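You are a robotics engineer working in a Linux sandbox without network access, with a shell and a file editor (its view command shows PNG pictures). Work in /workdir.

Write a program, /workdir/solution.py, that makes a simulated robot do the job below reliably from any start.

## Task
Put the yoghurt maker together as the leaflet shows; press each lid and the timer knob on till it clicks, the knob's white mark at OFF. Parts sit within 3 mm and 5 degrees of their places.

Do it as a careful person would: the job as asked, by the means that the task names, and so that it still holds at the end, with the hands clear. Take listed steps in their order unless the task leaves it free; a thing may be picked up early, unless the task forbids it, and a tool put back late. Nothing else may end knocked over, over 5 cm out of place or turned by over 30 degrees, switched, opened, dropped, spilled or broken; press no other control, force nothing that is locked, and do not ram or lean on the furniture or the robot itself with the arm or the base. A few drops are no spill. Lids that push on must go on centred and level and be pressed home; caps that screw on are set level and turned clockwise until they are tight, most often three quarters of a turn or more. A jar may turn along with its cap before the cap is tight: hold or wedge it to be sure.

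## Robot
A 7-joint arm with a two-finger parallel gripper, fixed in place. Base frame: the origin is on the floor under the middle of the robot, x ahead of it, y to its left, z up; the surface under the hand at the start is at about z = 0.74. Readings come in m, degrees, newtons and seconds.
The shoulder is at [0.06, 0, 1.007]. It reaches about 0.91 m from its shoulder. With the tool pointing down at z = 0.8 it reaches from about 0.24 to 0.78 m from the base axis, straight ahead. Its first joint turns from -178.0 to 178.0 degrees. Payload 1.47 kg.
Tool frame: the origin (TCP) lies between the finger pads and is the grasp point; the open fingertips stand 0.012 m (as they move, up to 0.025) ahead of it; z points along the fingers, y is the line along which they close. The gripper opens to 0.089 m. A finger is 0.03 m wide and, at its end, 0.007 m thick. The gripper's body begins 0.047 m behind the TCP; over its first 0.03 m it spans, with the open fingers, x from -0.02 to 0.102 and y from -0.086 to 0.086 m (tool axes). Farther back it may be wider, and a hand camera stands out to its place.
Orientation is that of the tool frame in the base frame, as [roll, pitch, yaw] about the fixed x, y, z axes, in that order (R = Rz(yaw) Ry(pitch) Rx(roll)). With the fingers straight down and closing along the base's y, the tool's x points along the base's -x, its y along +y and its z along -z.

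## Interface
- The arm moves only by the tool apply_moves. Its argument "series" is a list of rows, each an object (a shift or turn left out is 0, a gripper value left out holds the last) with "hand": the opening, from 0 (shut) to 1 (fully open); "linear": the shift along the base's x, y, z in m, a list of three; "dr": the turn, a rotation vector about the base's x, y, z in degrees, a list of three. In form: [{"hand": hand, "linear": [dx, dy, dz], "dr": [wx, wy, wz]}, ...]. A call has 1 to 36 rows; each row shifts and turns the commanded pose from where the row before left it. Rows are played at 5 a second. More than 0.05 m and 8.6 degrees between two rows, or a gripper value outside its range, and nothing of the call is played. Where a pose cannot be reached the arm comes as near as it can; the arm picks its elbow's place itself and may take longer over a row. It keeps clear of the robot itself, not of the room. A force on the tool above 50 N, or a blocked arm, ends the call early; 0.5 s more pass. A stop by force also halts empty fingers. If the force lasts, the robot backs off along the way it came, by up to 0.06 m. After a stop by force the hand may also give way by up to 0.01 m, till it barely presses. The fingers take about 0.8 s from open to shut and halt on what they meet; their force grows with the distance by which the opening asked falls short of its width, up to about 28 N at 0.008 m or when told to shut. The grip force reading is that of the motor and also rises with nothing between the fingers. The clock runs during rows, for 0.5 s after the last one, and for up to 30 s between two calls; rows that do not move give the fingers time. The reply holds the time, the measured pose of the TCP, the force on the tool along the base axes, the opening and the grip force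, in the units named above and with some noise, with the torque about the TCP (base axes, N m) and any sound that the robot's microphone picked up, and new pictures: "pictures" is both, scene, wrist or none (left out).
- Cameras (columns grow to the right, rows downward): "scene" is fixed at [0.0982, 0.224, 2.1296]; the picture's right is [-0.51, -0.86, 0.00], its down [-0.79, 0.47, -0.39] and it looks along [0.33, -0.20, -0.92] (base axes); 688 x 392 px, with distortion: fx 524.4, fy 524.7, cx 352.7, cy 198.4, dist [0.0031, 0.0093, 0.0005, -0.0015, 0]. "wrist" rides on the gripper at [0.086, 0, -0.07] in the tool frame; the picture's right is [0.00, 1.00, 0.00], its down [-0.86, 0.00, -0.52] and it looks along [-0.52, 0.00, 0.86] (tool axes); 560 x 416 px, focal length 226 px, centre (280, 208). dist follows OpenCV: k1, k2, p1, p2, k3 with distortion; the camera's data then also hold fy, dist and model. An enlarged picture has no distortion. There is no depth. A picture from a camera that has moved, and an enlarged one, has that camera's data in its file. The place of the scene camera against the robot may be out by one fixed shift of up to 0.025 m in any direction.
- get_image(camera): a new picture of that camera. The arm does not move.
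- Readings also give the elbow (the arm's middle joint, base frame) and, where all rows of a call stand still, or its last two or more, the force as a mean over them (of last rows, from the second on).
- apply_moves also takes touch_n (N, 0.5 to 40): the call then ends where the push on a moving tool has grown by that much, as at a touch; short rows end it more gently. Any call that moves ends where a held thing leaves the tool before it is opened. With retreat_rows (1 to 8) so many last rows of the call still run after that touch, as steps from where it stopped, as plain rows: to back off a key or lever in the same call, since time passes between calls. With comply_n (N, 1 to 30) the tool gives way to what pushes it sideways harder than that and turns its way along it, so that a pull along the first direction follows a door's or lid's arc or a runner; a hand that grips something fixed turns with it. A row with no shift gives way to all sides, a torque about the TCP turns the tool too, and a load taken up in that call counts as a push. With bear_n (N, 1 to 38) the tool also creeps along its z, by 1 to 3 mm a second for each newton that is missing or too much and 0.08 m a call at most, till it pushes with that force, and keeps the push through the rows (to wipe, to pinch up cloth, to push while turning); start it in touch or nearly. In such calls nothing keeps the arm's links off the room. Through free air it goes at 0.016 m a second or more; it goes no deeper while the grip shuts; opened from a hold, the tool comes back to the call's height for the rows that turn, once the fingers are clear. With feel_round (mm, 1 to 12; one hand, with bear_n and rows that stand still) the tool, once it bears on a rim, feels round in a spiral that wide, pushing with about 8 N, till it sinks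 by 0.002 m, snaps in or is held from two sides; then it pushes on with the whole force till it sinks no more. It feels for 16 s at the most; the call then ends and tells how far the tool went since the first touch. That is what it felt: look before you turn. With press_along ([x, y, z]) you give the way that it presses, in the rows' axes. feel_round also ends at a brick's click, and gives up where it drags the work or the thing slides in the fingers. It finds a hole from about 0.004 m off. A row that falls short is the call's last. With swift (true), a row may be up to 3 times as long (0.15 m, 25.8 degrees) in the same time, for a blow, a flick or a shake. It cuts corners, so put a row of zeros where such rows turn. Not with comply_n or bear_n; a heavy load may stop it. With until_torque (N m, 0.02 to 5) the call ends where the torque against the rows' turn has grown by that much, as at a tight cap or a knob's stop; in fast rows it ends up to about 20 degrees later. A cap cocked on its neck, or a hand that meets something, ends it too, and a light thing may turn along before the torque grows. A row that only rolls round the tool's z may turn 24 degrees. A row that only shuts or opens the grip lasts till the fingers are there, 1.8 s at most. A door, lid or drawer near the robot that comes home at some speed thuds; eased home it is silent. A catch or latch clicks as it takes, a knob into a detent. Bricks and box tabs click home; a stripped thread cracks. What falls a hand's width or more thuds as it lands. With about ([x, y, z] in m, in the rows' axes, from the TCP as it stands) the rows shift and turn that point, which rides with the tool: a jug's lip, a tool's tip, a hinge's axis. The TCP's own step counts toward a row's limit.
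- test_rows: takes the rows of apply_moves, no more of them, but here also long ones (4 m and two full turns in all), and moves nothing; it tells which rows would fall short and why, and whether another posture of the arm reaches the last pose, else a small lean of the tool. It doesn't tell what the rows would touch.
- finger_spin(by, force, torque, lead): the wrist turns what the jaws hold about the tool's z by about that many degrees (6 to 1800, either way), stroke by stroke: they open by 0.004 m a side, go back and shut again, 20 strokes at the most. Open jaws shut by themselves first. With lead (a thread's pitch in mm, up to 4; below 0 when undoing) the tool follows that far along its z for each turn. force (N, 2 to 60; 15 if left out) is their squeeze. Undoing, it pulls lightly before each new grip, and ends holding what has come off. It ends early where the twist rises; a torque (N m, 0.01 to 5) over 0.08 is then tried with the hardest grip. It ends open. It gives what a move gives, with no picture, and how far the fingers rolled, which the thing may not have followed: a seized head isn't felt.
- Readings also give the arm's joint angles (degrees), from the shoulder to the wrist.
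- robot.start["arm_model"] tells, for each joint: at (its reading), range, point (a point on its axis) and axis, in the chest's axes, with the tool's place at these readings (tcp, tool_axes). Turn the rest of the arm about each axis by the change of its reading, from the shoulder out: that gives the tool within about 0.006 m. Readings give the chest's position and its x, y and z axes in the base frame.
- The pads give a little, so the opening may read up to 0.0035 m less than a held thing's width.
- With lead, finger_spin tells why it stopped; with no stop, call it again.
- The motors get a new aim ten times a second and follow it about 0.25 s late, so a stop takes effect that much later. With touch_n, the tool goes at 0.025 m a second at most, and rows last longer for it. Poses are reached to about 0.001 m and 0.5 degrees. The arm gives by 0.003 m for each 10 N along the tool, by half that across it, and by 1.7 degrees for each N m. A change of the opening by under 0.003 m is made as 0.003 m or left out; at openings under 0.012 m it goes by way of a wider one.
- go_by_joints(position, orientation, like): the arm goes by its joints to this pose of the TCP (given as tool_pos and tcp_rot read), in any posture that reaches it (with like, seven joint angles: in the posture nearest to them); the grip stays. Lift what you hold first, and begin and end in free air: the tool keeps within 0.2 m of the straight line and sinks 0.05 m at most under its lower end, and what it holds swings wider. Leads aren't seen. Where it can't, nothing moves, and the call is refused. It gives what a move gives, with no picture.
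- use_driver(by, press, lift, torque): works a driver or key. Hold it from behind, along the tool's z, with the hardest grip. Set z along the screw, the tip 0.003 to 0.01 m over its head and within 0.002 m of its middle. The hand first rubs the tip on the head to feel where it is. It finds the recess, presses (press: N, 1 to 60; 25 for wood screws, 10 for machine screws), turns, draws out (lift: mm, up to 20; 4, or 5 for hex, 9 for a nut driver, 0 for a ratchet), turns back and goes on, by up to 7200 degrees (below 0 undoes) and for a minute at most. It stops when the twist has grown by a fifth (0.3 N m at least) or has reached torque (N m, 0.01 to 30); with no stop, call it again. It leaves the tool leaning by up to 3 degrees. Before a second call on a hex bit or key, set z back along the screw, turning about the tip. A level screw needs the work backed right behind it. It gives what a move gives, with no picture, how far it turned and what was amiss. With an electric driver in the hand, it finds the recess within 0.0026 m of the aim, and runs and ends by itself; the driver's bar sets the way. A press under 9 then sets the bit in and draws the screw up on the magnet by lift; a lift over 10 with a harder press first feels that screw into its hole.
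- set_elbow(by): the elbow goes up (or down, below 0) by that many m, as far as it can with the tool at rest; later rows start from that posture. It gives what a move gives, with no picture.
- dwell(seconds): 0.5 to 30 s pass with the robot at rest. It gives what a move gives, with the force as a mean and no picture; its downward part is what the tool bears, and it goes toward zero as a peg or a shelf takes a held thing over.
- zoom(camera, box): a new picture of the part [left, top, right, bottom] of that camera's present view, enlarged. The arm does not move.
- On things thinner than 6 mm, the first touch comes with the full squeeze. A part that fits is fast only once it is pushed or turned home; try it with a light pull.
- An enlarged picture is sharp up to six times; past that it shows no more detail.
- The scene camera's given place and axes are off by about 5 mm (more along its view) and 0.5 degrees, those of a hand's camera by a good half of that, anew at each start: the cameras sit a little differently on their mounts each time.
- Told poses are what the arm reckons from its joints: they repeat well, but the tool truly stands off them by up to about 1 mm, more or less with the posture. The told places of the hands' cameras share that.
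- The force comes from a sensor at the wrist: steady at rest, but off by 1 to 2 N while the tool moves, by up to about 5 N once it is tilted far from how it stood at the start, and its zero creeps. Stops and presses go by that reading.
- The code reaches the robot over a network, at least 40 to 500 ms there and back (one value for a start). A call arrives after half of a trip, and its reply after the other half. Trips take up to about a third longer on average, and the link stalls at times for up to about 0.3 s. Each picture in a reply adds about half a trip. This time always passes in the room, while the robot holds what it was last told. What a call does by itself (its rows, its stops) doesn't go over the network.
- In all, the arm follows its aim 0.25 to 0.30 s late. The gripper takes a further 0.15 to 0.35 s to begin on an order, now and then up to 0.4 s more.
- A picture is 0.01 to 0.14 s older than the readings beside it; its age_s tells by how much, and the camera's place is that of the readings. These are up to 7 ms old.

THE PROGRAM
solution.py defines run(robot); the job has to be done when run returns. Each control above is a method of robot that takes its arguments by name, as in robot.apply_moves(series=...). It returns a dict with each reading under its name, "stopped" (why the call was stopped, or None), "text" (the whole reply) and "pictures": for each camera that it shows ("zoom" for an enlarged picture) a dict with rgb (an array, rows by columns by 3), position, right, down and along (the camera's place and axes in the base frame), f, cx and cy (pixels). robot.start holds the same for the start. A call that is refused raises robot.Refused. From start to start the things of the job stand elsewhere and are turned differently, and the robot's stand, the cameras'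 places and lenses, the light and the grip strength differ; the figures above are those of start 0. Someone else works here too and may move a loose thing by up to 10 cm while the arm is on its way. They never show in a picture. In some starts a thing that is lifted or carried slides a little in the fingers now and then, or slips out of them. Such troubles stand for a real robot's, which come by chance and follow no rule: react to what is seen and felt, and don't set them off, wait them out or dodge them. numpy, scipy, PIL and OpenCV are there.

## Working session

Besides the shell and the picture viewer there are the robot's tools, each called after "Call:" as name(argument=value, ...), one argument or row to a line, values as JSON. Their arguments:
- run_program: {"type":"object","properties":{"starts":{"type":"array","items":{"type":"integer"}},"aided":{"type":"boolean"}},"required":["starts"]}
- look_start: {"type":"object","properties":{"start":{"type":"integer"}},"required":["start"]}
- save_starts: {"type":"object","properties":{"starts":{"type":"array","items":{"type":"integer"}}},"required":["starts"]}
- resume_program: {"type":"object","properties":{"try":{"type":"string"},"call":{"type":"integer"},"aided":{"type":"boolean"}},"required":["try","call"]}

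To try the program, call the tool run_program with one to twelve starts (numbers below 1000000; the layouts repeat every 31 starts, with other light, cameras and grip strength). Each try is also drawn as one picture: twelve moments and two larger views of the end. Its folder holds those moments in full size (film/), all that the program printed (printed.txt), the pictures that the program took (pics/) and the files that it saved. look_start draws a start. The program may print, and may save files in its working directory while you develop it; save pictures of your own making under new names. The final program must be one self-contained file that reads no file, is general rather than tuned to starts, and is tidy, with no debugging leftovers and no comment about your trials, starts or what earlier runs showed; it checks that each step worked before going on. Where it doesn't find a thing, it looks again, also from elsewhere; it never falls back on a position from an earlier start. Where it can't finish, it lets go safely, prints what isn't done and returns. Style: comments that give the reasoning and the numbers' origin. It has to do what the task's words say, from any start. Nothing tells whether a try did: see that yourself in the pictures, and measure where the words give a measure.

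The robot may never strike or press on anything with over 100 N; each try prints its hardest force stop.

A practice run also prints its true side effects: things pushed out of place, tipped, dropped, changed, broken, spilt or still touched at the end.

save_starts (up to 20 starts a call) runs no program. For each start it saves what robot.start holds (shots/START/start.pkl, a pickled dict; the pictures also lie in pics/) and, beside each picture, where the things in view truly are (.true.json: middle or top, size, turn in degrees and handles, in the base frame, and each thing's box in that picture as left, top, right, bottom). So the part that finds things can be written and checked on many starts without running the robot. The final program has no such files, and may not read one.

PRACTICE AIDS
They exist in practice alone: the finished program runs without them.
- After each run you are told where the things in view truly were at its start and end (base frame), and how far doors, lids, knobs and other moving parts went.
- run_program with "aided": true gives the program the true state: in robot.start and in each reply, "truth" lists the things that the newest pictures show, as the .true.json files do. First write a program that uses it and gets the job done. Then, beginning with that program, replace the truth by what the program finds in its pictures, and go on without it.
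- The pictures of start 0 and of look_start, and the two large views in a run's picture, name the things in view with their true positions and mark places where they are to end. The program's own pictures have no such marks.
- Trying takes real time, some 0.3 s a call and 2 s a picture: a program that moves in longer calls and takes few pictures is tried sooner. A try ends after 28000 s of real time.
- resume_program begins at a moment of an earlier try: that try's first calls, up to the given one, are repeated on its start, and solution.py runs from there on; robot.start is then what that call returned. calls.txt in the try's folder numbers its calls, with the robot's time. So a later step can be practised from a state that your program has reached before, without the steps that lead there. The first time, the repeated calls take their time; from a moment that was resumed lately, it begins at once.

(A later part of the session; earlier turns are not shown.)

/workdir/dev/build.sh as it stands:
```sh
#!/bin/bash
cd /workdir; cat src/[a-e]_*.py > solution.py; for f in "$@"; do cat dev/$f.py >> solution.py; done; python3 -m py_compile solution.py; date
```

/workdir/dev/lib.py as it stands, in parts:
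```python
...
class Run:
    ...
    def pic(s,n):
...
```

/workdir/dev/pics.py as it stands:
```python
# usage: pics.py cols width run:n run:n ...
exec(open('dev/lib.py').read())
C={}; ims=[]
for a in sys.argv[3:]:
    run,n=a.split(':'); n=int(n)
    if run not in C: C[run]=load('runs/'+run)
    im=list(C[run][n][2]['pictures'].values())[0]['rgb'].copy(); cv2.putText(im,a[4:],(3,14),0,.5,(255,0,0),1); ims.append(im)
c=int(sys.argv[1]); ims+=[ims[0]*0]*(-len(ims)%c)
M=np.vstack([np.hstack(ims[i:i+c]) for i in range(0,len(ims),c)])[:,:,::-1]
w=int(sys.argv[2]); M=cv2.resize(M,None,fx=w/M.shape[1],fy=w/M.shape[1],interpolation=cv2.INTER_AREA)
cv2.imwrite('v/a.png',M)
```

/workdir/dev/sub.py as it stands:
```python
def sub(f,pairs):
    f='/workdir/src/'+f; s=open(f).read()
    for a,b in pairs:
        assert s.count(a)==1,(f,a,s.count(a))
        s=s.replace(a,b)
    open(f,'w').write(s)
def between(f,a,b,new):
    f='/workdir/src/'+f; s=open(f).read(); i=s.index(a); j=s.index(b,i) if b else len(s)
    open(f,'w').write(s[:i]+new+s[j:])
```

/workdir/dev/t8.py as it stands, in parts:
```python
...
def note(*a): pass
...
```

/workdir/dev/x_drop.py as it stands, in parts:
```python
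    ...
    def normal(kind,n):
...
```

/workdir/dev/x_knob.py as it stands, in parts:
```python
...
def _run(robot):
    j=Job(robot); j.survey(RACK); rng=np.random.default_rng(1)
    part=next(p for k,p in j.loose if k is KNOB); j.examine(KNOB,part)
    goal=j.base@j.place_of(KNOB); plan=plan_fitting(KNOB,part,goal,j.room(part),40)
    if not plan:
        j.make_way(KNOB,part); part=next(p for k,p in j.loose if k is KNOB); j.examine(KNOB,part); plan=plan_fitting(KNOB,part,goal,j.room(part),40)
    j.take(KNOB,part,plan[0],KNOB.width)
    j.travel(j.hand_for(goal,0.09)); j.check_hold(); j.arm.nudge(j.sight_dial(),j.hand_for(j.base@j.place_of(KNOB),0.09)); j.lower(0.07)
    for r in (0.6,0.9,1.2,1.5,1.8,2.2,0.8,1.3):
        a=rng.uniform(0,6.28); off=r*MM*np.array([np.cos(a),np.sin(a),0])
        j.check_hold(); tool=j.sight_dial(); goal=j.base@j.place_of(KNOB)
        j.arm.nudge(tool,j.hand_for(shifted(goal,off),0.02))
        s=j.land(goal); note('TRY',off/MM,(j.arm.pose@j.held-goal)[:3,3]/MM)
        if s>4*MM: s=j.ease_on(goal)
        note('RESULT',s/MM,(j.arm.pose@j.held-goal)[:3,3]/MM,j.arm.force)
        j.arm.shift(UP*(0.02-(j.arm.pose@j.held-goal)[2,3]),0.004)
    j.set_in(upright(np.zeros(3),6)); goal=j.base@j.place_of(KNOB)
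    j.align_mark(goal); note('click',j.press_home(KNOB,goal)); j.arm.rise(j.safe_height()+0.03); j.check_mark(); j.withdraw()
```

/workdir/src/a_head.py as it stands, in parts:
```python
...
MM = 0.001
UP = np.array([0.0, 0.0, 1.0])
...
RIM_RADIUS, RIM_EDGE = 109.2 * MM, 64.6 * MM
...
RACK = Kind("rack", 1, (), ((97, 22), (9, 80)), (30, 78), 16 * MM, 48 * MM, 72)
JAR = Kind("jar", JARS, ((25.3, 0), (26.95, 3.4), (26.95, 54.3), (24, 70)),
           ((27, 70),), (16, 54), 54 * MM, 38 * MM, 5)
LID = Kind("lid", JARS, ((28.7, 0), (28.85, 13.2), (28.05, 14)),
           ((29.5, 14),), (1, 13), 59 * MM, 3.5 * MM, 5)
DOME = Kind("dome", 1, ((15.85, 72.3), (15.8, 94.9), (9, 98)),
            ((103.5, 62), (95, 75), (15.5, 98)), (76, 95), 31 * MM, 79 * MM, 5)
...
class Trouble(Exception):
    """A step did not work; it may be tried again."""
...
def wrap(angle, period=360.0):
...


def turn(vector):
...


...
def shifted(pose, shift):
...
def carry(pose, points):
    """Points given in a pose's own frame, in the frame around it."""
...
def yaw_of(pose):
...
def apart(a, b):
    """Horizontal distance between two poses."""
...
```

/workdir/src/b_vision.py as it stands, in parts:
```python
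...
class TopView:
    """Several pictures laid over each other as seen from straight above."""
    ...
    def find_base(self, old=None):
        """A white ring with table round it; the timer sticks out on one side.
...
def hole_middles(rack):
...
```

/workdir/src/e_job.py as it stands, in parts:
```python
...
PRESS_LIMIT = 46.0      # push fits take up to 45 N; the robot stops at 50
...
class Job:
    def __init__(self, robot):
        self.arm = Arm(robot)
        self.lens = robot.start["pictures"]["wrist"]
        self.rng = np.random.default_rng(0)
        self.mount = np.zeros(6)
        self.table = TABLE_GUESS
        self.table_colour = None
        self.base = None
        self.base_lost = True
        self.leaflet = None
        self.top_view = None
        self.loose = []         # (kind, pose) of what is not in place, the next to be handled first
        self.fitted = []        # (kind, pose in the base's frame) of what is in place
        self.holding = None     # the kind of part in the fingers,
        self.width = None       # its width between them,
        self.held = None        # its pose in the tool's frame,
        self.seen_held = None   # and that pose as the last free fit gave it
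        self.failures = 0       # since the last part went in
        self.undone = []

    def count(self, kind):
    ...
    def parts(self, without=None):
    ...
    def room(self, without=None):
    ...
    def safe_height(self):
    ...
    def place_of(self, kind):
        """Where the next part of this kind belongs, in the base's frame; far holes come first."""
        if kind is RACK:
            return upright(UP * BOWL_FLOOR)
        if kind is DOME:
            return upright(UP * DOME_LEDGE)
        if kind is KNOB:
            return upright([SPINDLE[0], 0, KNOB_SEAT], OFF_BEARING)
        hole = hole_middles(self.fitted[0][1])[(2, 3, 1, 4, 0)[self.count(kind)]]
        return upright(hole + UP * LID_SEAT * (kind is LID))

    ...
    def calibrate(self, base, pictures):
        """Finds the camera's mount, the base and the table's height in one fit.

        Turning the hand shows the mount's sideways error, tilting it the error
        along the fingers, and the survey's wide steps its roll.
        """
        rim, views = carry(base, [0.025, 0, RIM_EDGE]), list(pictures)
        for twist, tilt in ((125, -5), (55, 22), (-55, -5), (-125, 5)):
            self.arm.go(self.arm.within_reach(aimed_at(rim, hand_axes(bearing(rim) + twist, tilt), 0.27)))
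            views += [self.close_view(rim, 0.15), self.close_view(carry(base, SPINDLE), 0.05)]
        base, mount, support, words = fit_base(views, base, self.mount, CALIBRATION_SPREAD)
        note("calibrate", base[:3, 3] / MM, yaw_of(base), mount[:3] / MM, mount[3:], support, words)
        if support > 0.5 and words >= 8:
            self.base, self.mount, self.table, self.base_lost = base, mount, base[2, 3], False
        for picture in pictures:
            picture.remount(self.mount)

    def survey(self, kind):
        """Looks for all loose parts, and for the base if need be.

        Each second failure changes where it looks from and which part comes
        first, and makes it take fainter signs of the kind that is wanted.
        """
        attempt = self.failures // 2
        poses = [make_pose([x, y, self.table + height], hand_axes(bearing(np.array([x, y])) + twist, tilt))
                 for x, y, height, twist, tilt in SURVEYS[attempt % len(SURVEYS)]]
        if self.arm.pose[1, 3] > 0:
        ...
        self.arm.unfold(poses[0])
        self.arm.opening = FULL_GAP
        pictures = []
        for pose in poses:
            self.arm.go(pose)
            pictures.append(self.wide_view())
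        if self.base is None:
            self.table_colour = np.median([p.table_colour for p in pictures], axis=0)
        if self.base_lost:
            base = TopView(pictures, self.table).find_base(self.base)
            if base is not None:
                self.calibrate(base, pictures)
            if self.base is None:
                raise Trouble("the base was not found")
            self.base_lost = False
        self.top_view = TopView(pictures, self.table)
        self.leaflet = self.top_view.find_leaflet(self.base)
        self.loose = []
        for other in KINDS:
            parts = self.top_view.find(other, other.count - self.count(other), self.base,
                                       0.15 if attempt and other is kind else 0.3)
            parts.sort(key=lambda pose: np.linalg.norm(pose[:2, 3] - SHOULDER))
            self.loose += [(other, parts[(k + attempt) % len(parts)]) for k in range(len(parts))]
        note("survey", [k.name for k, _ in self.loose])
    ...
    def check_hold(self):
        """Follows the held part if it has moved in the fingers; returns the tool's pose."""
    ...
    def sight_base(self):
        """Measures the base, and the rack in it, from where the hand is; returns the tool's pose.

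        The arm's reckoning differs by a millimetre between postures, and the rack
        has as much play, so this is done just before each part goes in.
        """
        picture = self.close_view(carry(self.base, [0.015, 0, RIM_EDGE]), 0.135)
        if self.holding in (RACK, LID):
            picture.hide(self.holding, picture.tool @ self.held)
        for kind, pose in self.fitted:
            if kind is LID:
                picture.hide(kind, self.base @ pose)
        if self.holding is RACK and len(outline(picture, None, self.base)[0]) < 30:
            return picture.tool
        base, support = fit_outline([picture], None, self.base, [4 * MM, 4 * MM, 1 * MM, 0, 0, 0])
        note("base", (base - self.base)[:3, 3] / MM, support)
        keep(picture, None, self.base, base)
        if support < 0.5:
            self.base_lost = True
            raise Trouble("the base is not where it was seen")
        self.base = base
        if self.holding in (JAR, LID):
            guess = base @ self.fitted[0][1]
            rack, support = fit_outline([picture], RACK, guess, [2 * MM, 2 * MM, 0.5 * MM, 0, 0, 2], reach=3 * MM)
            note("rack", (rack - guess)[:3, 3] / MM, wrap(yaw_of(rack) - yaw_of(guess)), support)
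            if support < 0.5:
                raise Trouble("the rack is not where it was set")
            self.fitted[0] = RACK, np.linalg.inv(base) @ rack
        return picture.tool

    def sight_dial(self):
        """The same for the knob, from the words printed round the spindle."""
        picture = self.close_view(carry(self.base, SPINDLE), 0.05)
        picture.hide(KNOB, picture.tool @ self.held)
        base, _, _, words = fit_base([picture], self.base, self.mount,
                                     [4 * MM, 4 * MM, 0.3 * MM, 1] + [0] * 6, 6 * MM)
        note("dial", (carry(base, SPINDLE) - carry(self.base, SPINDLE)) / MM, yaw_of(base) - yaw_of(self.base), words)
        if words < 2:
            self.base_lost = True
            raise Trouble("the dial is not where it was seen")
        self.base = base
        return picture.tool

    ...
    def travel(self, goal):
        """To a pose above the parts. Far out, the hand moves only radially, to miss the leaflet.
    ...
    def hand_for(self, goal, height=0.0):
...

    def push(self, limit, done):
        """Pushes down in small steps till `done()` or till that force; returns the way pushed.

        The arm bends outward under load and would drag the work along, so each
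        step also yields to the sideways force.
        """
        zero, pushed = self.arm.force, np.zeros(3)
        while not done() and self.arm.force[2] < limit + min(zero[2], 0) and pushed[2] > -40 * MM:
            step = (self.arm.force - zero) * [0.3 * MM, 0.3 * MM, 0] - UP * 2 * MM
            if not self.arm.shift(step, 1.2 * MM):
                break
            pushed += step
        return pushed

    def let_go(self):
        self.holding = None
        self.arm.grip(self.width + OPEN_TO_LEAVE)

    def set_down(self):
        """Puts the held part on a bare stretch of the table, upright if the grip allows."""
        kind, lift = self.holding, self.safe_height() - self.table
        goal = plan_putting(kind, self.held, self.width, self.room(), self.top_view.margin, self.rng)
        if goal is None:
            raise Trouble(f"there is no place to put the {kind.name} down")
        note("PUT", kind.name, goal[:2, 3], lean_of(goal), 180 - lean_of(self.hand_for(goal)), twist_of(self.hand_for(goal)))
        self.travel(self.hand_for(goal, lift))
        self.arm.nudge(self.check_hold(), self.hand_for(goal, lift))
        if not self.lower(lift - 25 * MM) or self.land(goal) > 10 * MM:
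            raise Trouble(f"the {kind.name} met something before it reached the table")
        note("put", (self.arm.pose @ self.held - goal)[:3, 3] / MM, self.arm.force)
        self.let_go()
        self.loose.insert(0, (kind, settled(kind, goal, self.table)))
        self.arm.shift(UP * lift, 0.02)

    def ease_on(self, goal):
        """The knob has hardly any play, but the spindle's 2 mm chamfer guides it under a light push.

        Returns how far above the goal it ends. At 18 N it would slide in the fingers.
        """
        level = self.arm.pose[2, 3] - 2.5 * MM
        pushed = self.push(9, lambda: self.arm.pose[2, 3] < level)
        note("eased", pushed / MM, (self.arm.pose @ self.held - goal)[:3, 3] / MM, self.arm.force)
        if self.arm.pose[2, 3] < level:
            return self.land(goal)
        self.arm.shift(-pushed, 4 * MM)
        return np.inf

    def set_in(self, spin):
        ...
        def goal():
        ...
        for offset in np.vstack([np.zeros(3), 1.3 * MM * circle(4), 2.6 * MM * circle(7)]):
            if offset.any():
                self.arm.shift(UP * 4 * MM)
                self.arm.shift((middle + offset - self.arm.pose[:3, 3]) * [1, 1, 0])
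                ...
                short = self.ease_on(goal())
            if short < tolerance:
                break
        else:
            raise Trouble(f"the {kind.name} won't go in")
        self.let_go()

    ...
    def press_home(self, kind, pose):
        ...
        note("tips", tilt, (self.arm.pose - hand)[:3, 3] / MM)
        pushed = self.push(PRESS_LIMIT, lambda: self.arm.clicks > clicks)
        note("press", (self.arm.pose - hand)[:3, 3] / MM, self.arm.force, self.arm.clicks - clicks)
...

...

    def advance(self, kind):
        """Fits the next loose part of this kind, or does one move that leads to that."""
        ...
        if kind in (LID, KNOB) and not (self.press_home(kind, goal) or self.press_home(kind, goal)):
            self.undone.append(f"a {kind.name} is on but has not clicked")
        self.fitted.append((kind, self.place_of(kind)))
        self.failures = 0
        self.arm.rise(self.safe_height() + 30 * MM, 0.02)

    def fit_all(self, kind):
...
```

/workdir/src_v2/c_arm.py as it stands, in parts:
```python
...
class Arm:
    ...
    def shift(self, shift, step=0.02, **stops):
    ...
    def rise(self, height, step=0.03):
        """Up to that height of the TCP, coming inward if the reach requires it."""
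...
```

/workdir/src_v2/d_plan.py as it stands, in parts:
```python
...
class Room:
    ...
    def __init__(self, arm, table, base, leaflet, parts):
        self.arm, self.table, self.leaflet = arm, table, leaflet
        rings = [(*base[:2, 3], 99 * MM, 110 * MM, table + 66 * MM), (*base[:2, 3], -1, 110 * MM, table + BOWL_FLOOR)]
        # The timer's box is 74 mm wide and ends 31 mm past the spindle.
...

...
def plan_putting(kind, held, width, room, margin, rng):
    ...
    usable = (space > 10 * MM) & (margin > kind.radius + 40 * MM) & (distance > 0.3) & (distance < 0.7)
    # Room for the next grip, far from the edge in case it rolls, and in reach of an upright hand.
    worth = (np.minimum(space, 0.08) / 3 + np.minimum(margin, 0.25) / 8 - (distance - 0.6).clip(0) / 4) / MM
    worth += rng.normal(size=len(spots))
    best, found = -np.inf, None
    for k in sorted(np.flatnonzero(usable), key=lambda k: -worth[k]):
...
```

```bash
cd /workdir && for s in 6 10 13; do tail -4 runs/014_start$s/out.txt; tail -3 runs/014_start$s/log.txt | cut -c1-200; done; python3 dev/pics.py 3 1500 014_start6:38 014_start10:37 014_start13:38 014_start6:34 014_start10:33 013_start1:450
```

```text
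[37] hold knob 0.04 [ 0.    0.04 -0.  ] 1.0 28.3
[37] mark [-0.   0.   0.2]
[37]   truth [ 1.03 -0.8  -0.83] 0 0
[38] dial [-0.43 -0.26  0.02] 0.04 0
36 apply {'touch_n': 5, 'n': 15, 'd': [0.0, 0.0, -70.0], 'h': 18.0} t=64.0 p=[0.4926, 0.0303, 0.8254] F=[0.2, 0.1, 0.0] gap=0.0283 q=[58, 11, -54, 135, 14, 39, -1] 
37 zoom
38 zoom
[36] hold knob 0.23 [ 0.   -0.37 -0.  ] 1.0 28.3
[36] mark [-0.03  0.    0.4 ]
[36]   truth [ 1.22  0.22 -0.82] 0 0
[37] dial [-0.1   0.08  0.08] -0.1 1
35 apply {'touch_n': 5, 'n': 15, 'd': [0.0, 0.0, -70.0], 'h': 18.0} t=70.2 p=[0.4947, 0.07, 0.8273] F=[-0.3, 0.0, -0.1] gap=0.0283 q=[33, 5, -24, 139, 2, 32, 10] 
36 zoom
37 zoom
[37] hold knob 0.35 [ 0.   -0.36 -0.  ] 1.0 27.6
[37] mark [0. 0. 0.]
[37]   truth [0.54 0.41 0.58] 0 0
[38] dial [0.01 0.02 0.09] 0.01 1
36 apply {'touch_n': 5, 'n': 15, 'd': [0.0, 0.0, -70.0], 'h': 18.0} t=53.1 p=[0.5642, -0.0405, 0.8268] F=[0.1, 0.3, -0.1] gap=0.0276 q=[-8, 18, 4, 119, -1, 43, -16] 
37 zoom
38 zoom
```

View /workdir/v/a.png

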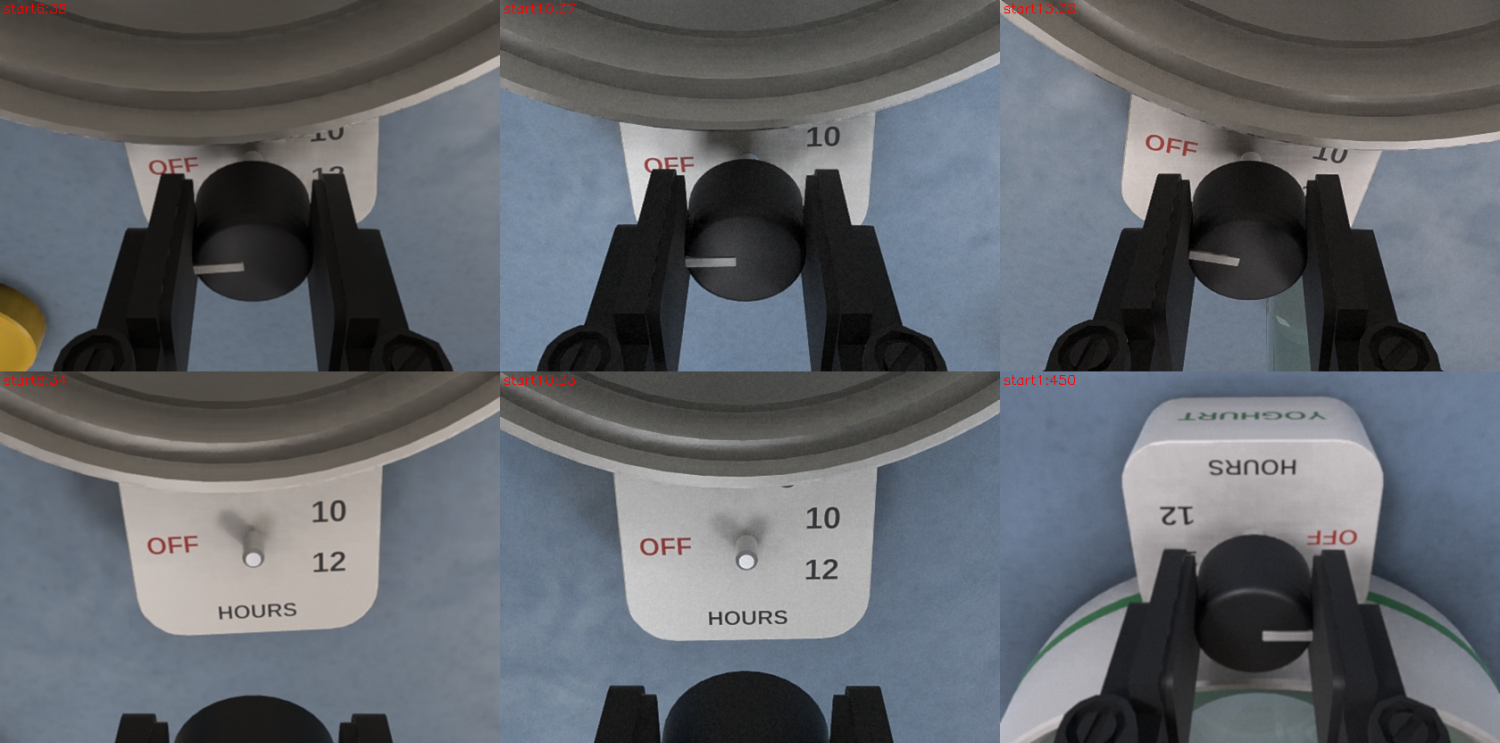

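```bash
cd /workdir && cat > dev/t10.py <<'E'
exec(open('dev/lib.py').read())
rng=np.random.default_rng(0)
for run in sys.argv[1:]:
    r=Run(run); out=[]; ns=[i for i,x in enumerate(r.R) if x[0]=='get_image']
    groups=[]
    for n in ns:
        if groups and n-groups[-1][-1]<=3: groups[-1].append(n)
        else: groups.append([n])
    for g in groups[:9]:
        a=rng.uniform(0,6.28); old=shifted(r.base,0.1*np.array([np.cos(a),np.sin(a),0]))
        b=TopView([r.pic(n) for n in g],r.base[2,3]).find_base(old)
        out.append(f"{g[0]}:"+('None' if b is None else f"{apart(b,r.base)/MM:.0f}/{wrap(yaw_of(b)-yaw_of(r.base)):.0f}"))
    print(run,' '.join(out))
E
python3 dev/t10.py 013_start1 013_start2 013_start4 013_start5 013_start6 013_start7 013_start8 013_start10 012_start0 012_start13; grep -A8 "PLAN rack" runs/013_start*/out.txt | grep -c " base "; for s in 1 2 4 5; do sed -n '/PLAN rack/,/survey/p' runs/013_start$s/out.txt | grep -E " base |touch"; done
```

```text
013_start1 4:2/0 49:4/1 64:4/0 190:4/0 243:3/0 396:3/0 427:2/0
013_start2 4:0/-0 47:2/-0 195:2/-0 427:2/-0 458:0/-0
013_start4 5:1/1 48:2/-0 226:3/1 417:1/1 437:1/1 470:1/0 490:1/-0
013_start5 5:1/-0 48:2/0 63:2/-0 189:2/-0 398:1/-0 429:1/-0
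013_start6 5:1/0 37:1/0 68:1/0 213:1/0 404:0/0 437:3/1 457:3/0 477:1/1 507:1/1
013_start7 5:1/-0 48:2/-0 109:2/-0 187:2/-0 383:2/-0 414:1/0
013_start8 5:2/-0 48:3/-0 156:3/1 215:3/1 429:2/-0 460:0/1
013_start10 4:2/1 47:2/0 198:3/0 387:3/1 418:1/0 490:1/0
012_start0 4:1/-0 47:1/-0 90:2/-0 112:2/-0 190:2/-0 210:2/-0 233:2/-0 318:3/-0 366:3/-0
012_start13 5:1/0 50:1/0 73:3/0 92:2/0 255:3/0 309:3/0 502:1/0 525:1/0 546:2/1
0
[42] touch [0. 0. 0.] [1.02 0.49 1.19] [-0.3 -0.5 -0.5]
[37] base [-0.68 -0.12  0.23] 1.0
[40] touch [0. 0. 0.] [ 0.96  0.85 -0.26] [0.1 0.6 0.8]
[38] base [-1.11  0.28  0.13] 1.0
[41] touch [0. 0. 0.] [ 0.42 -0.14 -0.2 ] [ 0.1 -0.6 -0.2]
[38] base [-0.26  0.5  -0.26] 1.0
[41] touch [0. 0. 0.] [ 0.95 -0.18  0.06] [0.2 0.2 0.4]
```

```bash
cd /workdir && python3 - <<'E'
import glob,re
for d in sorted(glob.glob('runs/01[23]_start*')):
    Y=[];S=[];B=[]
    for l in open(d+'/out.txt'):
        m=re.match(r'\[\d+\] rack \[.*\] (\S+) (\S+)',l)
        if m: Y.append(float(m.group(1))); S.append(float(m.group(2)))
        m=re.match(r'\[\d+\] base \[.*\] (\S+)',l)
        if m: B.append(float(m.group(1)))
    import numpy as np
    print(d[5:],'yaw max',np.abs(Y).max(),'cum',np.round(np.cumsum(Y)[-1],1),'rack support',sorted(S)[:3],'base',sorted(B)[:3])
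E
```

```text
012_start0 yaw max 0.2 cum 0.1 rack support [0.85, 0.86, 0.88] base [0.84, 0.85, 0.85]
012_start13 yaw max 0.2 cum -0.0 rack support [0.88, 0.89, 0.9] base [0.77, 0.8, 0.84]
012_start3 yaw max 0.3 cum 0.2 rack support [0.87, 0.91, 0.94] base [0.87, 0.88, 0.93]
012_start9 yaw max 0.33 cum -0.5 rack support [0.88, 0.88, 0.89] base [0.83, 0.83, 0.83]
013_start1 yaw max 0.23 cum -0.2 rack support [0.86, 0.86, 0.88] base [0.77, 0.77, 0.83]
013_start10 yaw max 0.17 cum -0.0 rack support [0.88, 0.88, 0.89] base [0.82, 0.83, 0.86]
013_start2 yaw max 0.37 cum -0.2 rack support [0.9, 0.9, 0.91] base [0.84, 0.85, 0.86]
013_start4 yaw max 0.28 cum 0.2 rack support [0.87, 0.89, 0.9] base [0.82, 0.85, 0.86]
013_start5 yaw max 0.37 cum 0.4 rack support [0.88, 0.89, 0.9] base [0.73, 0.79, 0.81]
013_start6 yaw max 0.26 cum -0.2 rack support [0.8, 0.82, 0.86] base [0.76, 0.83, 0.84]
013_start7 yaw max 0.31 cum -0.2 rack support [0.88, 0.88, 0.88] base [0.83, 0.83, 0.85]
013_start8 yaw max 0.24 cum -0.2 rack support [0.85, 0.86, 0.88] base [0.8, 0.81, 0.83]
```

```bash
cd /workdir && python3 - <<'E'
exec(open('/workdir/dev/sub.py').read())
sub('d_plan.py',[
("        self.arm, self.table, self.leaflet = arm, table, leaflet\n","        self.arm, self.table, self.base, self.leaflet = arm, table, base, leaflet\n"),
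('''    # Room for the next grip, far from the edge in case it rolls, and in reach of an upright hand.
    worth = (np.minimum(space, 0.08) / 3 + np.minimum(margin, 0.25) / 8 - (distance - 0.6).clip(0) / 4) / MM
    worth += rng.normal(size=len(spots))
''','''    # Room for the next grip, far from the edge in case it rolls, off the base
    # in case that has been moved, and in reach of an upright hand.
    off_base = np.linalg.norm(cells - room.base[:2, 3], axis=1) - kind.radius
    worth = (np.minimum(space, 0.08) / 3 + np.minimum(margin, 0.25) / 8 + np.minimum(off_base, 0.22) / 4
             - (distance - 0.6).clip(0) / 4) / MM + rng.normal(size=len(spots))
'''),
])
sub('e_job.py',[
('''        self.base = None
        self.base_lost = True
''','''        self.base = None
        self.base_lost = True   # it must be measured anew
        self.rack = None        # its measured pose in the base's frame
'''),
("hole_middles(self.fitted[0][1])","hole_middles(self.rack)"),
('''        if self.base_lost:
            base = TopView(pictures, self.table).find_base(self.base)
            if base is not None:
                self.calibrate(base, pictures)
            if self.base is None:
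                raise Trouble("the base was not found")
            self.base_lost = False
''','''        base = TopView(pictures, self.table).find_base(self.base)      # good to 4 mm
        if base is not None and (self.base_lost or apart(base, self.base) > 8 * MM):
            self.calibrate(base, pictures)
        if self.base_lost:
            raise Trouble("the base was not found")
'''),
('''        rim, views = carry(base, [0.025, 0, RIM_EDGE]), list(pictures)
''','''        self.base_lost = True
        rim, views = carry(base, [0.025, 0, RIM_EDGE]), list(pictures)
'''),
('''        """Looks for all loose parts, and for the base if need be.''','''        """Looks for the base and all loose parts.'''),
('''        if self.holding in (JAR, LID):
            guess = base @ self.fitted[0][1]
''','''        if self.holding not in (RACK, DOME):
            guess = base @ self.rack
'''),
("            self.fitted[0] = RACK, np.linalg.inv(base) @ rack\n","            self.rack = np.linalg.inv(base) @ rack\n"),
('''    def sight_dial(self):
        """The same for the knob, from the words printed round the spindle."""''','''    def sight_dial(self):
        """The same for the knob, from the words printed round the spindle; low down, the hand hides most."""'''),
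('''        if words < 2:
            self.base_lost = True
            raise Trouble("the dial is not where it was seen")
        self.base = base
''','''        if words >= 2:
            self.base = base
        elif (picture.tool @ self.held)[2, 3] > self.table + 0.1:
            self.base_lost = True
            raise Trouble("the dial is not where it was seen")
'''),
('''            raise Trouble(f"the {kind.name} met something before it reached the table")
''','''            self.loose.append((kind, goal))     # till the next survey, that spot counts as taken
            raise Trouble(f"the {kind.name} met something before it reached the table")
'''),
('''            if short < tolerance:
                break
''','''            if short < -4 * MM:
                raise Trouble(f"the {kind.name} found nothing to rest on")
            if short < tolerance:
                break
'''),
('''            self.undone.append(f"a {kind.name} is on but has not clicked")
        self.fitted.append((kind, self.place_of(kind)))
        self.failures = 0
        self.arm.rise(self.safe_height() + 30 * MM, 0.02)
''','''            if self.failures < 4:
                raise Trouble(f"the {kind.name} has not clicked")
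            self.undone.append(f"a {kind.name} is on but has not clicked")
        self.arm.rise(max(self.safe_height(), goal[2, 3] + kind.height + 18 * MM) + 30 * MM, 0.02)
        if kind is RACK:
            self.check_rack()
        self.fitted.append((kind, self.place_of(kind)))
        self.failures = 0
'''),
('''    def advance(self, kind):''','''    def check_rack(self):
        """Every later step relies on it, and it alone has nothing that guides its turn."""
        self.rack = self.place_of(RACK)
        self.sight_base()
        if abs(yaw_of(self.rack)) > 3:
            raise Trouble("the rack is turned off its place")

    def advance(self, kind):'''),
])
E
cat > dev/x_base.py <<'E'
# ---- dev only: falsifies the base's known place, which is the same as the base being moved
_JobC=Job
class Job(_JobC):
    def __init__(s,r):
        super().__init__(r); s.br=np.random.default_rng(int(abs(r.start['tool_pos'][0])*1e4)+int(abs(r.start['tool_pos'][1])*1e4)+BSEED); s.bdone={}
    def set_in(s,spin):
        k=s.holding; key=(k.name,s.count(k))
        if key not in s.bdone and s.br.random()<PBASE[k.name]:
            a=s.br.uniform(0,6.28); d=s.br.uniform(0.015,0.1)*np.array([np.cos(a)*(1 if np.cos(a)<0 else .4),np.sin(a),0]); s.base=shifted(s.base,d); note('=== DROP BASE MOVED',k.name,d/MM)
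        s.bdone[key]=1
        return super().set_in(spin)
BSEED=0; PBASE={'rack':1,'jar':.25,'lid':.25,'dome':.7,'knob':.7}
E
python3 - <<'E'
s=open('/workdir/dev/x_knob.py').read()
s=s.replace("    j.travel(j.hand_for(goal,0.09)); j.check_hold(); j.arm.nudge","    j.travel(j.hand_for(goal,0.09)); j.check_hold(); j.arm.nudge")
s=s.replace("j=Job(robot); j.survey(RACK);","j=Job(robot); j.survey(RACK); j.fitted.append((DOME,j.place_of(DOME)));")
open('/workdir/dev/x_knob.py','w').write(s)
E
dev/build.sh debug x_knob
```

```text
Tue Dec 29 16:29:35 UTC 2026
```

Call:
run_program(
  starts=[6,10,13],
  aided=true,
)

```text
start 6: the program ran to its end; ended at 191 s after 135 calls; force stops 0; side effects: none; picture: runs/015_start6/film.png
truly, at the start (base frame, m): yoghurt maker base middle [0.599, 0.033, 0.773], turned -89.0 degrees; green jar rack middle [0.682, -0.249, 0.78], turned -83.0 degrees; glass yoghurt jar middle [0.5, -0.173, 0.775], turned 152.0 degrees; glass yoghurt jar middle [0.371, -0.188, 0.775], turned -42.0 degrees; glass yoghurt jar middle [0.486, -0.281, 0.775], turned -76.0 degrees; glass yoghurt jar middle [0.456, -0.399, 0.775], turned -21.0 degrees; glass yoghurt jar middle [0.76, -0.452, 0.775], turned -100.0 degrees; clear dome cover middle [0.703, 0.28, 0.789], turned -86.0 degrees; yellow jar lid middle [0.381, 0.168, 0.747], turned -8.0 degrees; yellow jar lid middle [0.487, 0.191, 0.747], turned 179.0 degrees; yellow jar lid middle [0.288, 0.255, 0.747], turned 119.0 degrees; yellow jar lid middle [0.452, 0.385, 0.747], turned 11.0 degrees; yellow jar lid middle [0.68, 0.449, 0.747], turned -2.0 degrees; black timer knob middle [0.383, 0.013, 0.749], turned 22.0 degrees
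truly, at the end (base frame, m): yoghurt maker base middle [0.598, 0.033, 0.773], turned -89.0 degrees; green jar rack middle [0.682, -0.249, 0.78], turned -83.0 degrees; glass yoghurt jar middle [0.5, -0.173, 0.775], turned 152.0 degrees; glass yoghurt jar middle [0.371, -0.188, 0.775], turned -42.0 degrees; glass yoghurt jar middle [0.486, -0.281, 0.775], turned -76.0 degrees; glass yoghurt jar middle [0.456, -0.399, 0.775], turned -21.0 degrees; glass yoghurt jar middle [0.76, -0.452, 0.775], turned -100.0 degrees; clear dome cover middle [0.703, 0.28, 0.789], turned -86.0 degrees; yellow jar lid middle [0.381, 0.168, 0.747], turned -8.0 degrees; yellow jar lid middle [0.487, 0.191, 0.747], turned 179.0 degrees; yellow jar lid middle [0.288, 0.255, 0.747], turned 119.0 degrees; yellow jar lid middle [0.452, 0.385, 0.747], turned 11.0 degrees; yellow jar lid middle [0.68, 0.449, 0.747], turned -2.0 degrees; black timer knob middle [0.491, 0.032, 0.786], turned -89.0 degrees

start 10: the program ran to its end; ended at 230 s after 158 calls; force stops 0; side effects: none; picture: runs/015_start10/film.png
truly, at the start (base frame, m): yoghurt maker base middle [0.603, 0.07, 0.773], turned -90.0 degrees; green jar rack middle [0.688, -0.19, 0.78], turned -77.0 degrees; glass yoghurt jar middle [0.456, -0.107, 0.775], turned -6.0 degrees; glass yoghurt jar middle [0.352, -0.088, 0.775], turned -143.0 degrees; glass yoghurt jar middle [0.494, -0.205, 0.775], turned 24.0 degrees; glass yoghurt jar middle [0.448, -0.392, 0.775], turned 45.0 degrees; glass yoghurt jar middle [0.78, -0.373, 0.775], turned 32.0 degrees; clear dome cover middle [0.678, 0.319, 0.789], turned -88.0 degrees; yellow jar lid middle [0.411, 0.245, 0.747], turned 20.0 degrees; yellow jar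 lid middle [0.276, 0.256, 0.747], turned 36.0 degrees; yellow jar lid middle [0.419, 0.45, 0.747], turned 119.0 degrees; yellow jar lid middle [0.524, 0.488, 0.747], turned -112.0 degrees; yellow jar lid middle [0.635, 0.502, 0.747], turned -73.0 degrees; black timer knob middle [0.412, 0.026, 0.749], turned 126.0 degrees
truly, at the end (base frame, m): yoghurt maker base middle [0.602, 0.07, 0.773], turned -90.0 degrees; green jar rack middle [0.688, -0.19, 0.78], turned -77.0 degrees; glass yoghurt jar middle [0.456, -0.107, 0.775], turned -6.0 degrees; glass yoghurt jar middle [0.352, -0.088, 0.775], turned -143.0 degrees; glass yoghurt jar middle [0.494, -0.205, 0.775], turned 24.0 degrees; glass yoghurt jar middle [0.448, -0.392, 0.775], turned 45.0 degrees; glass yoghurt jar middle [0.78, -0.373, 0.775], turned 32.0 degrees; clear dome cover middle [0.678, 0.319, 0.789], turned -88.0 degrees; yellow jar lid middle [0.411, 0.245, 0.747], turned 20.0 degrees; yellow jar lid middle [0.276, 0.256, 0.747], turned 36.0 degrees; yellow jar lid middle [0.419, 0.45, 0.747], turned 119.0 degrees; yellow jar lid middle [0.524, 0.488, 0.747], turned -112.0 degrees; yellow jar lid middle [0.635, 0.502, 0.747], turned -73.0 degrees; black timer knob middle [0.494, 0.069, 0.786], turned -90.0 degrees

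start 13: the program ran to its end; ended at 170 s after 140 calls; force stops 0; side effects: none; picture: runs/015_start13/film.png
truly, at the start (base frame, m): yoghurt maker base middle [0.672, -0.042, 0.773], turned -91.0 degrees; green jar rack middle [0.758, -0.32, 0.78], turned -4.0 degrees; glass yoghurt jar middle [0.474, -0.092, 0.775], turned -53.0 degrees; glass yoghurt jar middle [0.564, -0.429, 0.775], turned -180.0 degrees; glass yoghurt jar middle [0.711, -0.499, 0.775], turned 161.0 degrees; glass yoghurt jar middle [0.379, -0.252, 0.775], turned 69.0 degrees; glass yoghurt jar middle [0.584, -0.343, 0.775], turned -150.0 degrees; clear dome cover middle [0.724, 0.222, 0.789], turned -89.0 degrees; yellow jar lid middle [0.478, 0.144, 0.747], turned -95.0 degrees; yellow jar lid middle [0.559, 0.234, 0.747], turned -101.0 degrees; yellow jar lid middle [0.331, 0.203, 0.747], turned 1.0 degrees; yellow jar lid middle [0.47, 0.377, 0.747], turned 179.0 degrees; yellow jar lid middle [0.691, 0.444, 0.747], turned 177.0 degrees; black timer knob middle [0.56, -0.19, 0.749], turned -131.0 degrees
truly, at the end (base frame, m): yoghurt maker base middle [0.67, -0.041, 0.773], turned -91.0 degrees; green jar rack middle [0.758, -0.32, 0.78], turned -4.0 degrees; glass yoghurt jar middle [0.474, -0.092, 0.775], turned -53.0 degrees; glass yoghurt jar middle [0.564, -0.429, 0.775], turned -180.0 degrees; glass yoghurt jar middle [0.711, -0.499, 0.775], turned 161.0 degrees; glass yoghurt jar middle [0.379, -0.252, 0.775], turned 69.0 degrees; glass yoghurt jar middle [0.584, -0.343, 0.775], turned -150.0 degrees; clear dome cover middle [0.724, 0.222, 0.789], turned -89.0 degrees; yellow jar lid middle [0.478, 0.144, 0.747], turned -95.0 degrees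; yellow jar lid middle [0.559, 0.234, 0.747], turned -101.0 degrees; yellow jar lid middle [0.331, 0.203, 0.747], turned 1.0 degrees; yellow jar lid middle [0.47, 0.377, 0.747], turned 179.0 degrees; yellow jar lid middle [0.691, 0.444, 0.747], turned 177.0 degrees; black timer knob middle [0.563, -0.039, 0.786], turned -90.0 degrees
```

```bash
cd /workdir && for s in 6 10 13; do echo == $s; grep -E "TRY|eased|RESULT|touch|mark error|click|press" runs/015_start$s/out.txt | sed 's/  */ /g'| cut -c1-120; done
```

```text
== 6
[42] TRY [-0.6 -0.04 0. ] [-0.28 -0.1 0.29]
[42] RESULT 0.29 [-0.28 -0.1 0.29] [0.1 0. 0.5]
[47] TRY [ 0.86 -0.28 0. ] [0.62 0.33 8.52]
[49] eased [-0.57 -0.18 -4. ] [0.73 0.15 8.62] [-4.2 -0.9 10.1]
[50] RESULT inf [0.72 0.23 8.62] [0. 0.1 0.1]
[55] TRY [0.74 0.94 0. ] [1.2 1.05 9.33]
[57] eased [-0.45 -0.03 -4. ] [1.02 1.06 9.23] [-3.9 -1.5 10.5]
[58] RESULT inf [1. 0.95 9.13] [ 0.1 -0.1 0. ]
[63] TRY [ 1.42 -0.48 0. ] [ 1.82 -0.24 9.09]
[65] eased [-0.06 -0.09 -4. ] [ 1.95 -0.27 9.09] [-4.6 -1.6 10.3]
[66] RESULT inf [ 1.92 -0.24 9.19] [-0.1 0.1 0.4]
[71] TRY [-0.68 1.67 0. ] [-0.01 1.06 9.05]
[74] eased [-0.42 -0.66 -6. ] [0.42 0.29 8.05] [-2.6 -1.8 11.9]
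[75] RESULT inf [-0.46 1.14 9.15] [ 1.2 -0.7 0.2]
[80] TRY [-1.95 1.02 0. ] [-0.37 0.78 8.3 ]
[82] eased [ 0.09 -0.15 -4. ] [-0.02 0.33 4.7 ] [ 2.6 -1.7 0.5]
[84] RESULT 0.6 [-0.22 0.36 0.6 ] [ 1.2 -0.6 -0.7]
[89] TRY [ 0.37 -0.71 0. ] [ 0.34 -0.27 7.45]
[91] eased [-0.03 0.06 -4. ] [0.34 0.03 4.15] [-0.1 -0.1 -0.1]
[93] RESULT -0.45 [ 0.64 -0.37 -0.45] [ 0.1 -0.2 0.5]
[99] TRY [-1.09 0.7 0. ] [ 0.02 -0.13 0.1 ]
[99] RESULT 0.1 [ 0.02 -0.13 0.1 ] [ 1.2 -0.2 -0.6]
[112] touch [0. 0. 0.] [ 0.36 -0.1 -0.24] [ 0.5 -0.2 0. ]
[114] mark error 6.42 0.64 [ 0.18 0.07 -0.46]
[118] mark error -0.32 0.76 [ 0.17 -0.09 -0.4 ]
[127] press [ 0.12 0.62 -1.1 ] [-1. -0.8 15.9] 1
[128] click True
[131] mark error -0.46 0.93 [-0.16 -0.38 -1.48]
== 10
[40] TRY [-0.6 -0.04 0. ] [-0.14 -0.05 0.08]
[40] RESULT 0.08 [-0.14 -0.05 0.08] [0.3 0.1 0.5]
[45] TRY [ 0.86 -0.28 0. ] [ 1.41 -0.01 9.17]
[47] eased [-0.27 0.18 -4. ] [ 1.33 -0.5 9.07] [-3.5 -1. 9.5]
[48] RESULT inf [ 1.18 -0.58 8.97] [-0.5 -0.1 0.2]
[53] TRY [0.74 0.94 0. ] [0.56 0.4 8.8 ]
[55] eased [-0.54 -0.21 -4. ] [0.6 0.43 8.9 ] [-2.2 -1.9 9.1]
[56] RESULT inf [0.66 0.4 8.9 ] [-0.2 -0.5 0.2]
[61] TRY [ 1.42 -0.48 0. ] [ 1.14 -0.81 9.21]
[63] eased [-0.54 -0.27 -4. ] [ 1.35 -0.86 9.31] [-3.4 -0.2 9.4]
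[64] RESULT inf [ 1.39 -0.92 9.31] [-0.2 0. 0.4]
[69] TRY [-0.68 1.67 0. ] [0.08 0.38 8.52]
[71] eased [-0.57 -0.21 -4. ] [0.22 0.42 8.52] [-2.1 -2.1 9.2]
[72] RESULT inf [-0.25 0.38 8.62] [-0.7 -2.4 0.8]
[77] TRY [-1.95 1.02 0. ] [-0.92 0.3 9.07]
[80] eased [-0.66 -0.57 -6. ] [-0.17 0.15 8.07] [ 0.9 -1.7 11.8]
[81] RESULT inf [-1.62 0.5 9.47] [ 2.3 -0.3 0.8]
[87] TRY [ 0.37 -0.71 0. ] [-0.11 -0.46 2.97]
[87] RESULT 2.97 [-0.11 -0.46 2.97] [ 0. 1.2 -0.3]
[92] TRY [-1.09 0.7 0. ] [-0.14 0.18 8.55]
[94] eased [ 0.06 -0.24 -4. ] [-0.09 -0.23 4.15] [ 1.8 -0.9 0.6]
[96] RESULT 0.15 [-0.14 -0.32 0.15] [ 0.3 -0.2 0.7]
[108] touch [0. 0. 0.] [0.39 0.17 8.45] [-0.5 -0.1 0.3]
[111] eased [-0.99 0.06 -6. ] [0.45 0.11 8.45] [-3.7 0.3 11.6]
[115] touch [1.3 0. 0. ] [1.49 0.47 9.65] [-0.6 -0.2 0.1]
[118] eased [-0.96 0.09 -6. ] [1.49 0.47 9.75] [-4.4 -1.3 12.1]
[122] touch [0. 1.3 0. ] [0.39 1.37 9.45] [-0.4 -0.3 0.5]
[125] eased [-0.99 -0.45 -6. ] [0.69 1.15 9.25] [-2.1 -1.7 11.2]
[130] touch [-1.3 0. 0. ] [ 0.19 -0.03 -0.05] [-0.1 0. 1.4]
[132] mark error 4.95 0.82 [-0.25 0.09 -0.06]
[136] mark error -0.52 0.88 [-0.23 0.28 0.05]
[150] press [-0.49 -0.28 -0.95] [-2.6 -0.3 32. ] 1
[151] click True
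[154] mark error -0.6 0.97 [-0.64 0.57 -0.73]
== 13
[41] TRY [-0.6 -0.04 0. ] [ 0.57 -0.47 0.44]
[41] RESULT 0.44 [ 0.57 -0.47 0.44] [2. 0.1 0.4]
[46] TRY [ 0.86 -0.28 0. ] [ 1.77 -0.63 9.54]
[49] eased [-1.08 -0. -6. ] [ 2.09 -0.63 9.44] [-1.4 -0.9 9.1]
[50] RESULT inf [ 1.77 -0.83 9.64] [ 1.2 -0.8 -0.3]
[55] TRY [0.74 0.94 0. ] [0.75 0.79 8.48]
[58] eased [-1.23 0.33 -6. ] [1.13 0.73 8.49] [-1.8 -1. 9.7]
[59] RESULT inf [0.55 0.54 8.18] [ 1.1 -1.2 -0.3]
[64] TRY [ 1.42 -0.48 0. ] [ 1.82 -0.69 9.33]
[67] eased [-1.8 -0.24 -6. ] [ 2.05 -0.69 9.35] [-0.9 -0.6 8.8]
[68] RESULT inf [ 2.32 -0.89 9.43] [ 1.5 -1. -0.8]
[73] TRY [-0.68 1.67 0. ] [0.08 0.55 9.03]
[75] eased [-0.06 0.15 -4. ] [0.14 0.1 5.04] [ 2.8 -4. 0.1]
[77] RESULT 0.14 [0.34 0.11 0.14] [ 2.4 -2.2 0.4]
[83] TRY [-1.95 1.02 0. ] [-0.63 1.19 0.23]
[83] RESULT 0.23 [-0.63 1.19 0.23] [ 2.7 -0.9 -0.4]
[88] TRY [ 0.37 -0.71 0. ] [ 1.86 -1.09 10.43]
[91] eased [-0.9 -0.09 -6. ] [ 1.94 -1.14 10.34] [-0.4 0.3 9.3]
[92] RESULT inf [ 1.66 -0.99 10.33] [ 1.7 -1.1 0.2]
[97] TRY [-1.09 0.7 0. ] [-0.82 0.73 7.93]
[99] eased [-0.03 -0.06 -4. ] [-0.52 0.93 4.03] [ 1.6 -1.3 -0.6]
[101] RESULT 0.03 [-0.72 0.83 0.03] [ 1.9 -1.3 -0.1]
[112] touch [0. 0. 0.] [ 0.65 -0.09 0.22] [ 1.8 -1.3 -0.2]
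[114] mark error 5.05 0.56 [-0.04 0.38 -0.21]
[118] mark error 0.1 0.56 [-0.33 0.3 -0.25]
[132] press [-0.68 -0.16 -1.05] [-0.5 -0.8 27.6] 1
[133] click True
[136] mark error 0.63 0.69 [-0.04 -0.03 -0.61]
```

```bash
cd /workdir && python3 - <<'E'
exec(open('/workdir/dev/sub.py').read())
between('e_job.py','    def push(self, limit, done):','    def let_go(self):','''    def push(self, force, steps, done):
        """Bears down with up to that force, in small steps, till `done()`; returns the way pushed.

        The arm bends outward under load and would drag the work along, so each
        step also yields to the sideways force. It gives by 0.3 mm for each newton.
        """
        zero, pushed = self.arm.force, np.zeros(3)
        for _ in range(steps):
            step = ((self.arm.force - zero - UP * force) * 0.3 * MM).clip(-2 * MM, 2 * MM)
            if done() or not self.arm.shift(step, 1.2 * MM):
                break
            note("   push", step / MM, self.arm.pose[:3, 3] / MM, self.arm.force - zero)
            pushed += step
        return pushed

''')
sub('e_job.py',[("self.push(9, lambda","self.push(8, 12, lambda"),("self.push(PRESS_LIMIT, lambda","self.push(PRESS_LIMIT, 25, lambda")])
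E
dev/build.sh debug x_knob
```

```text
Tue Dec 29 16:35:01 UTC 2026
```

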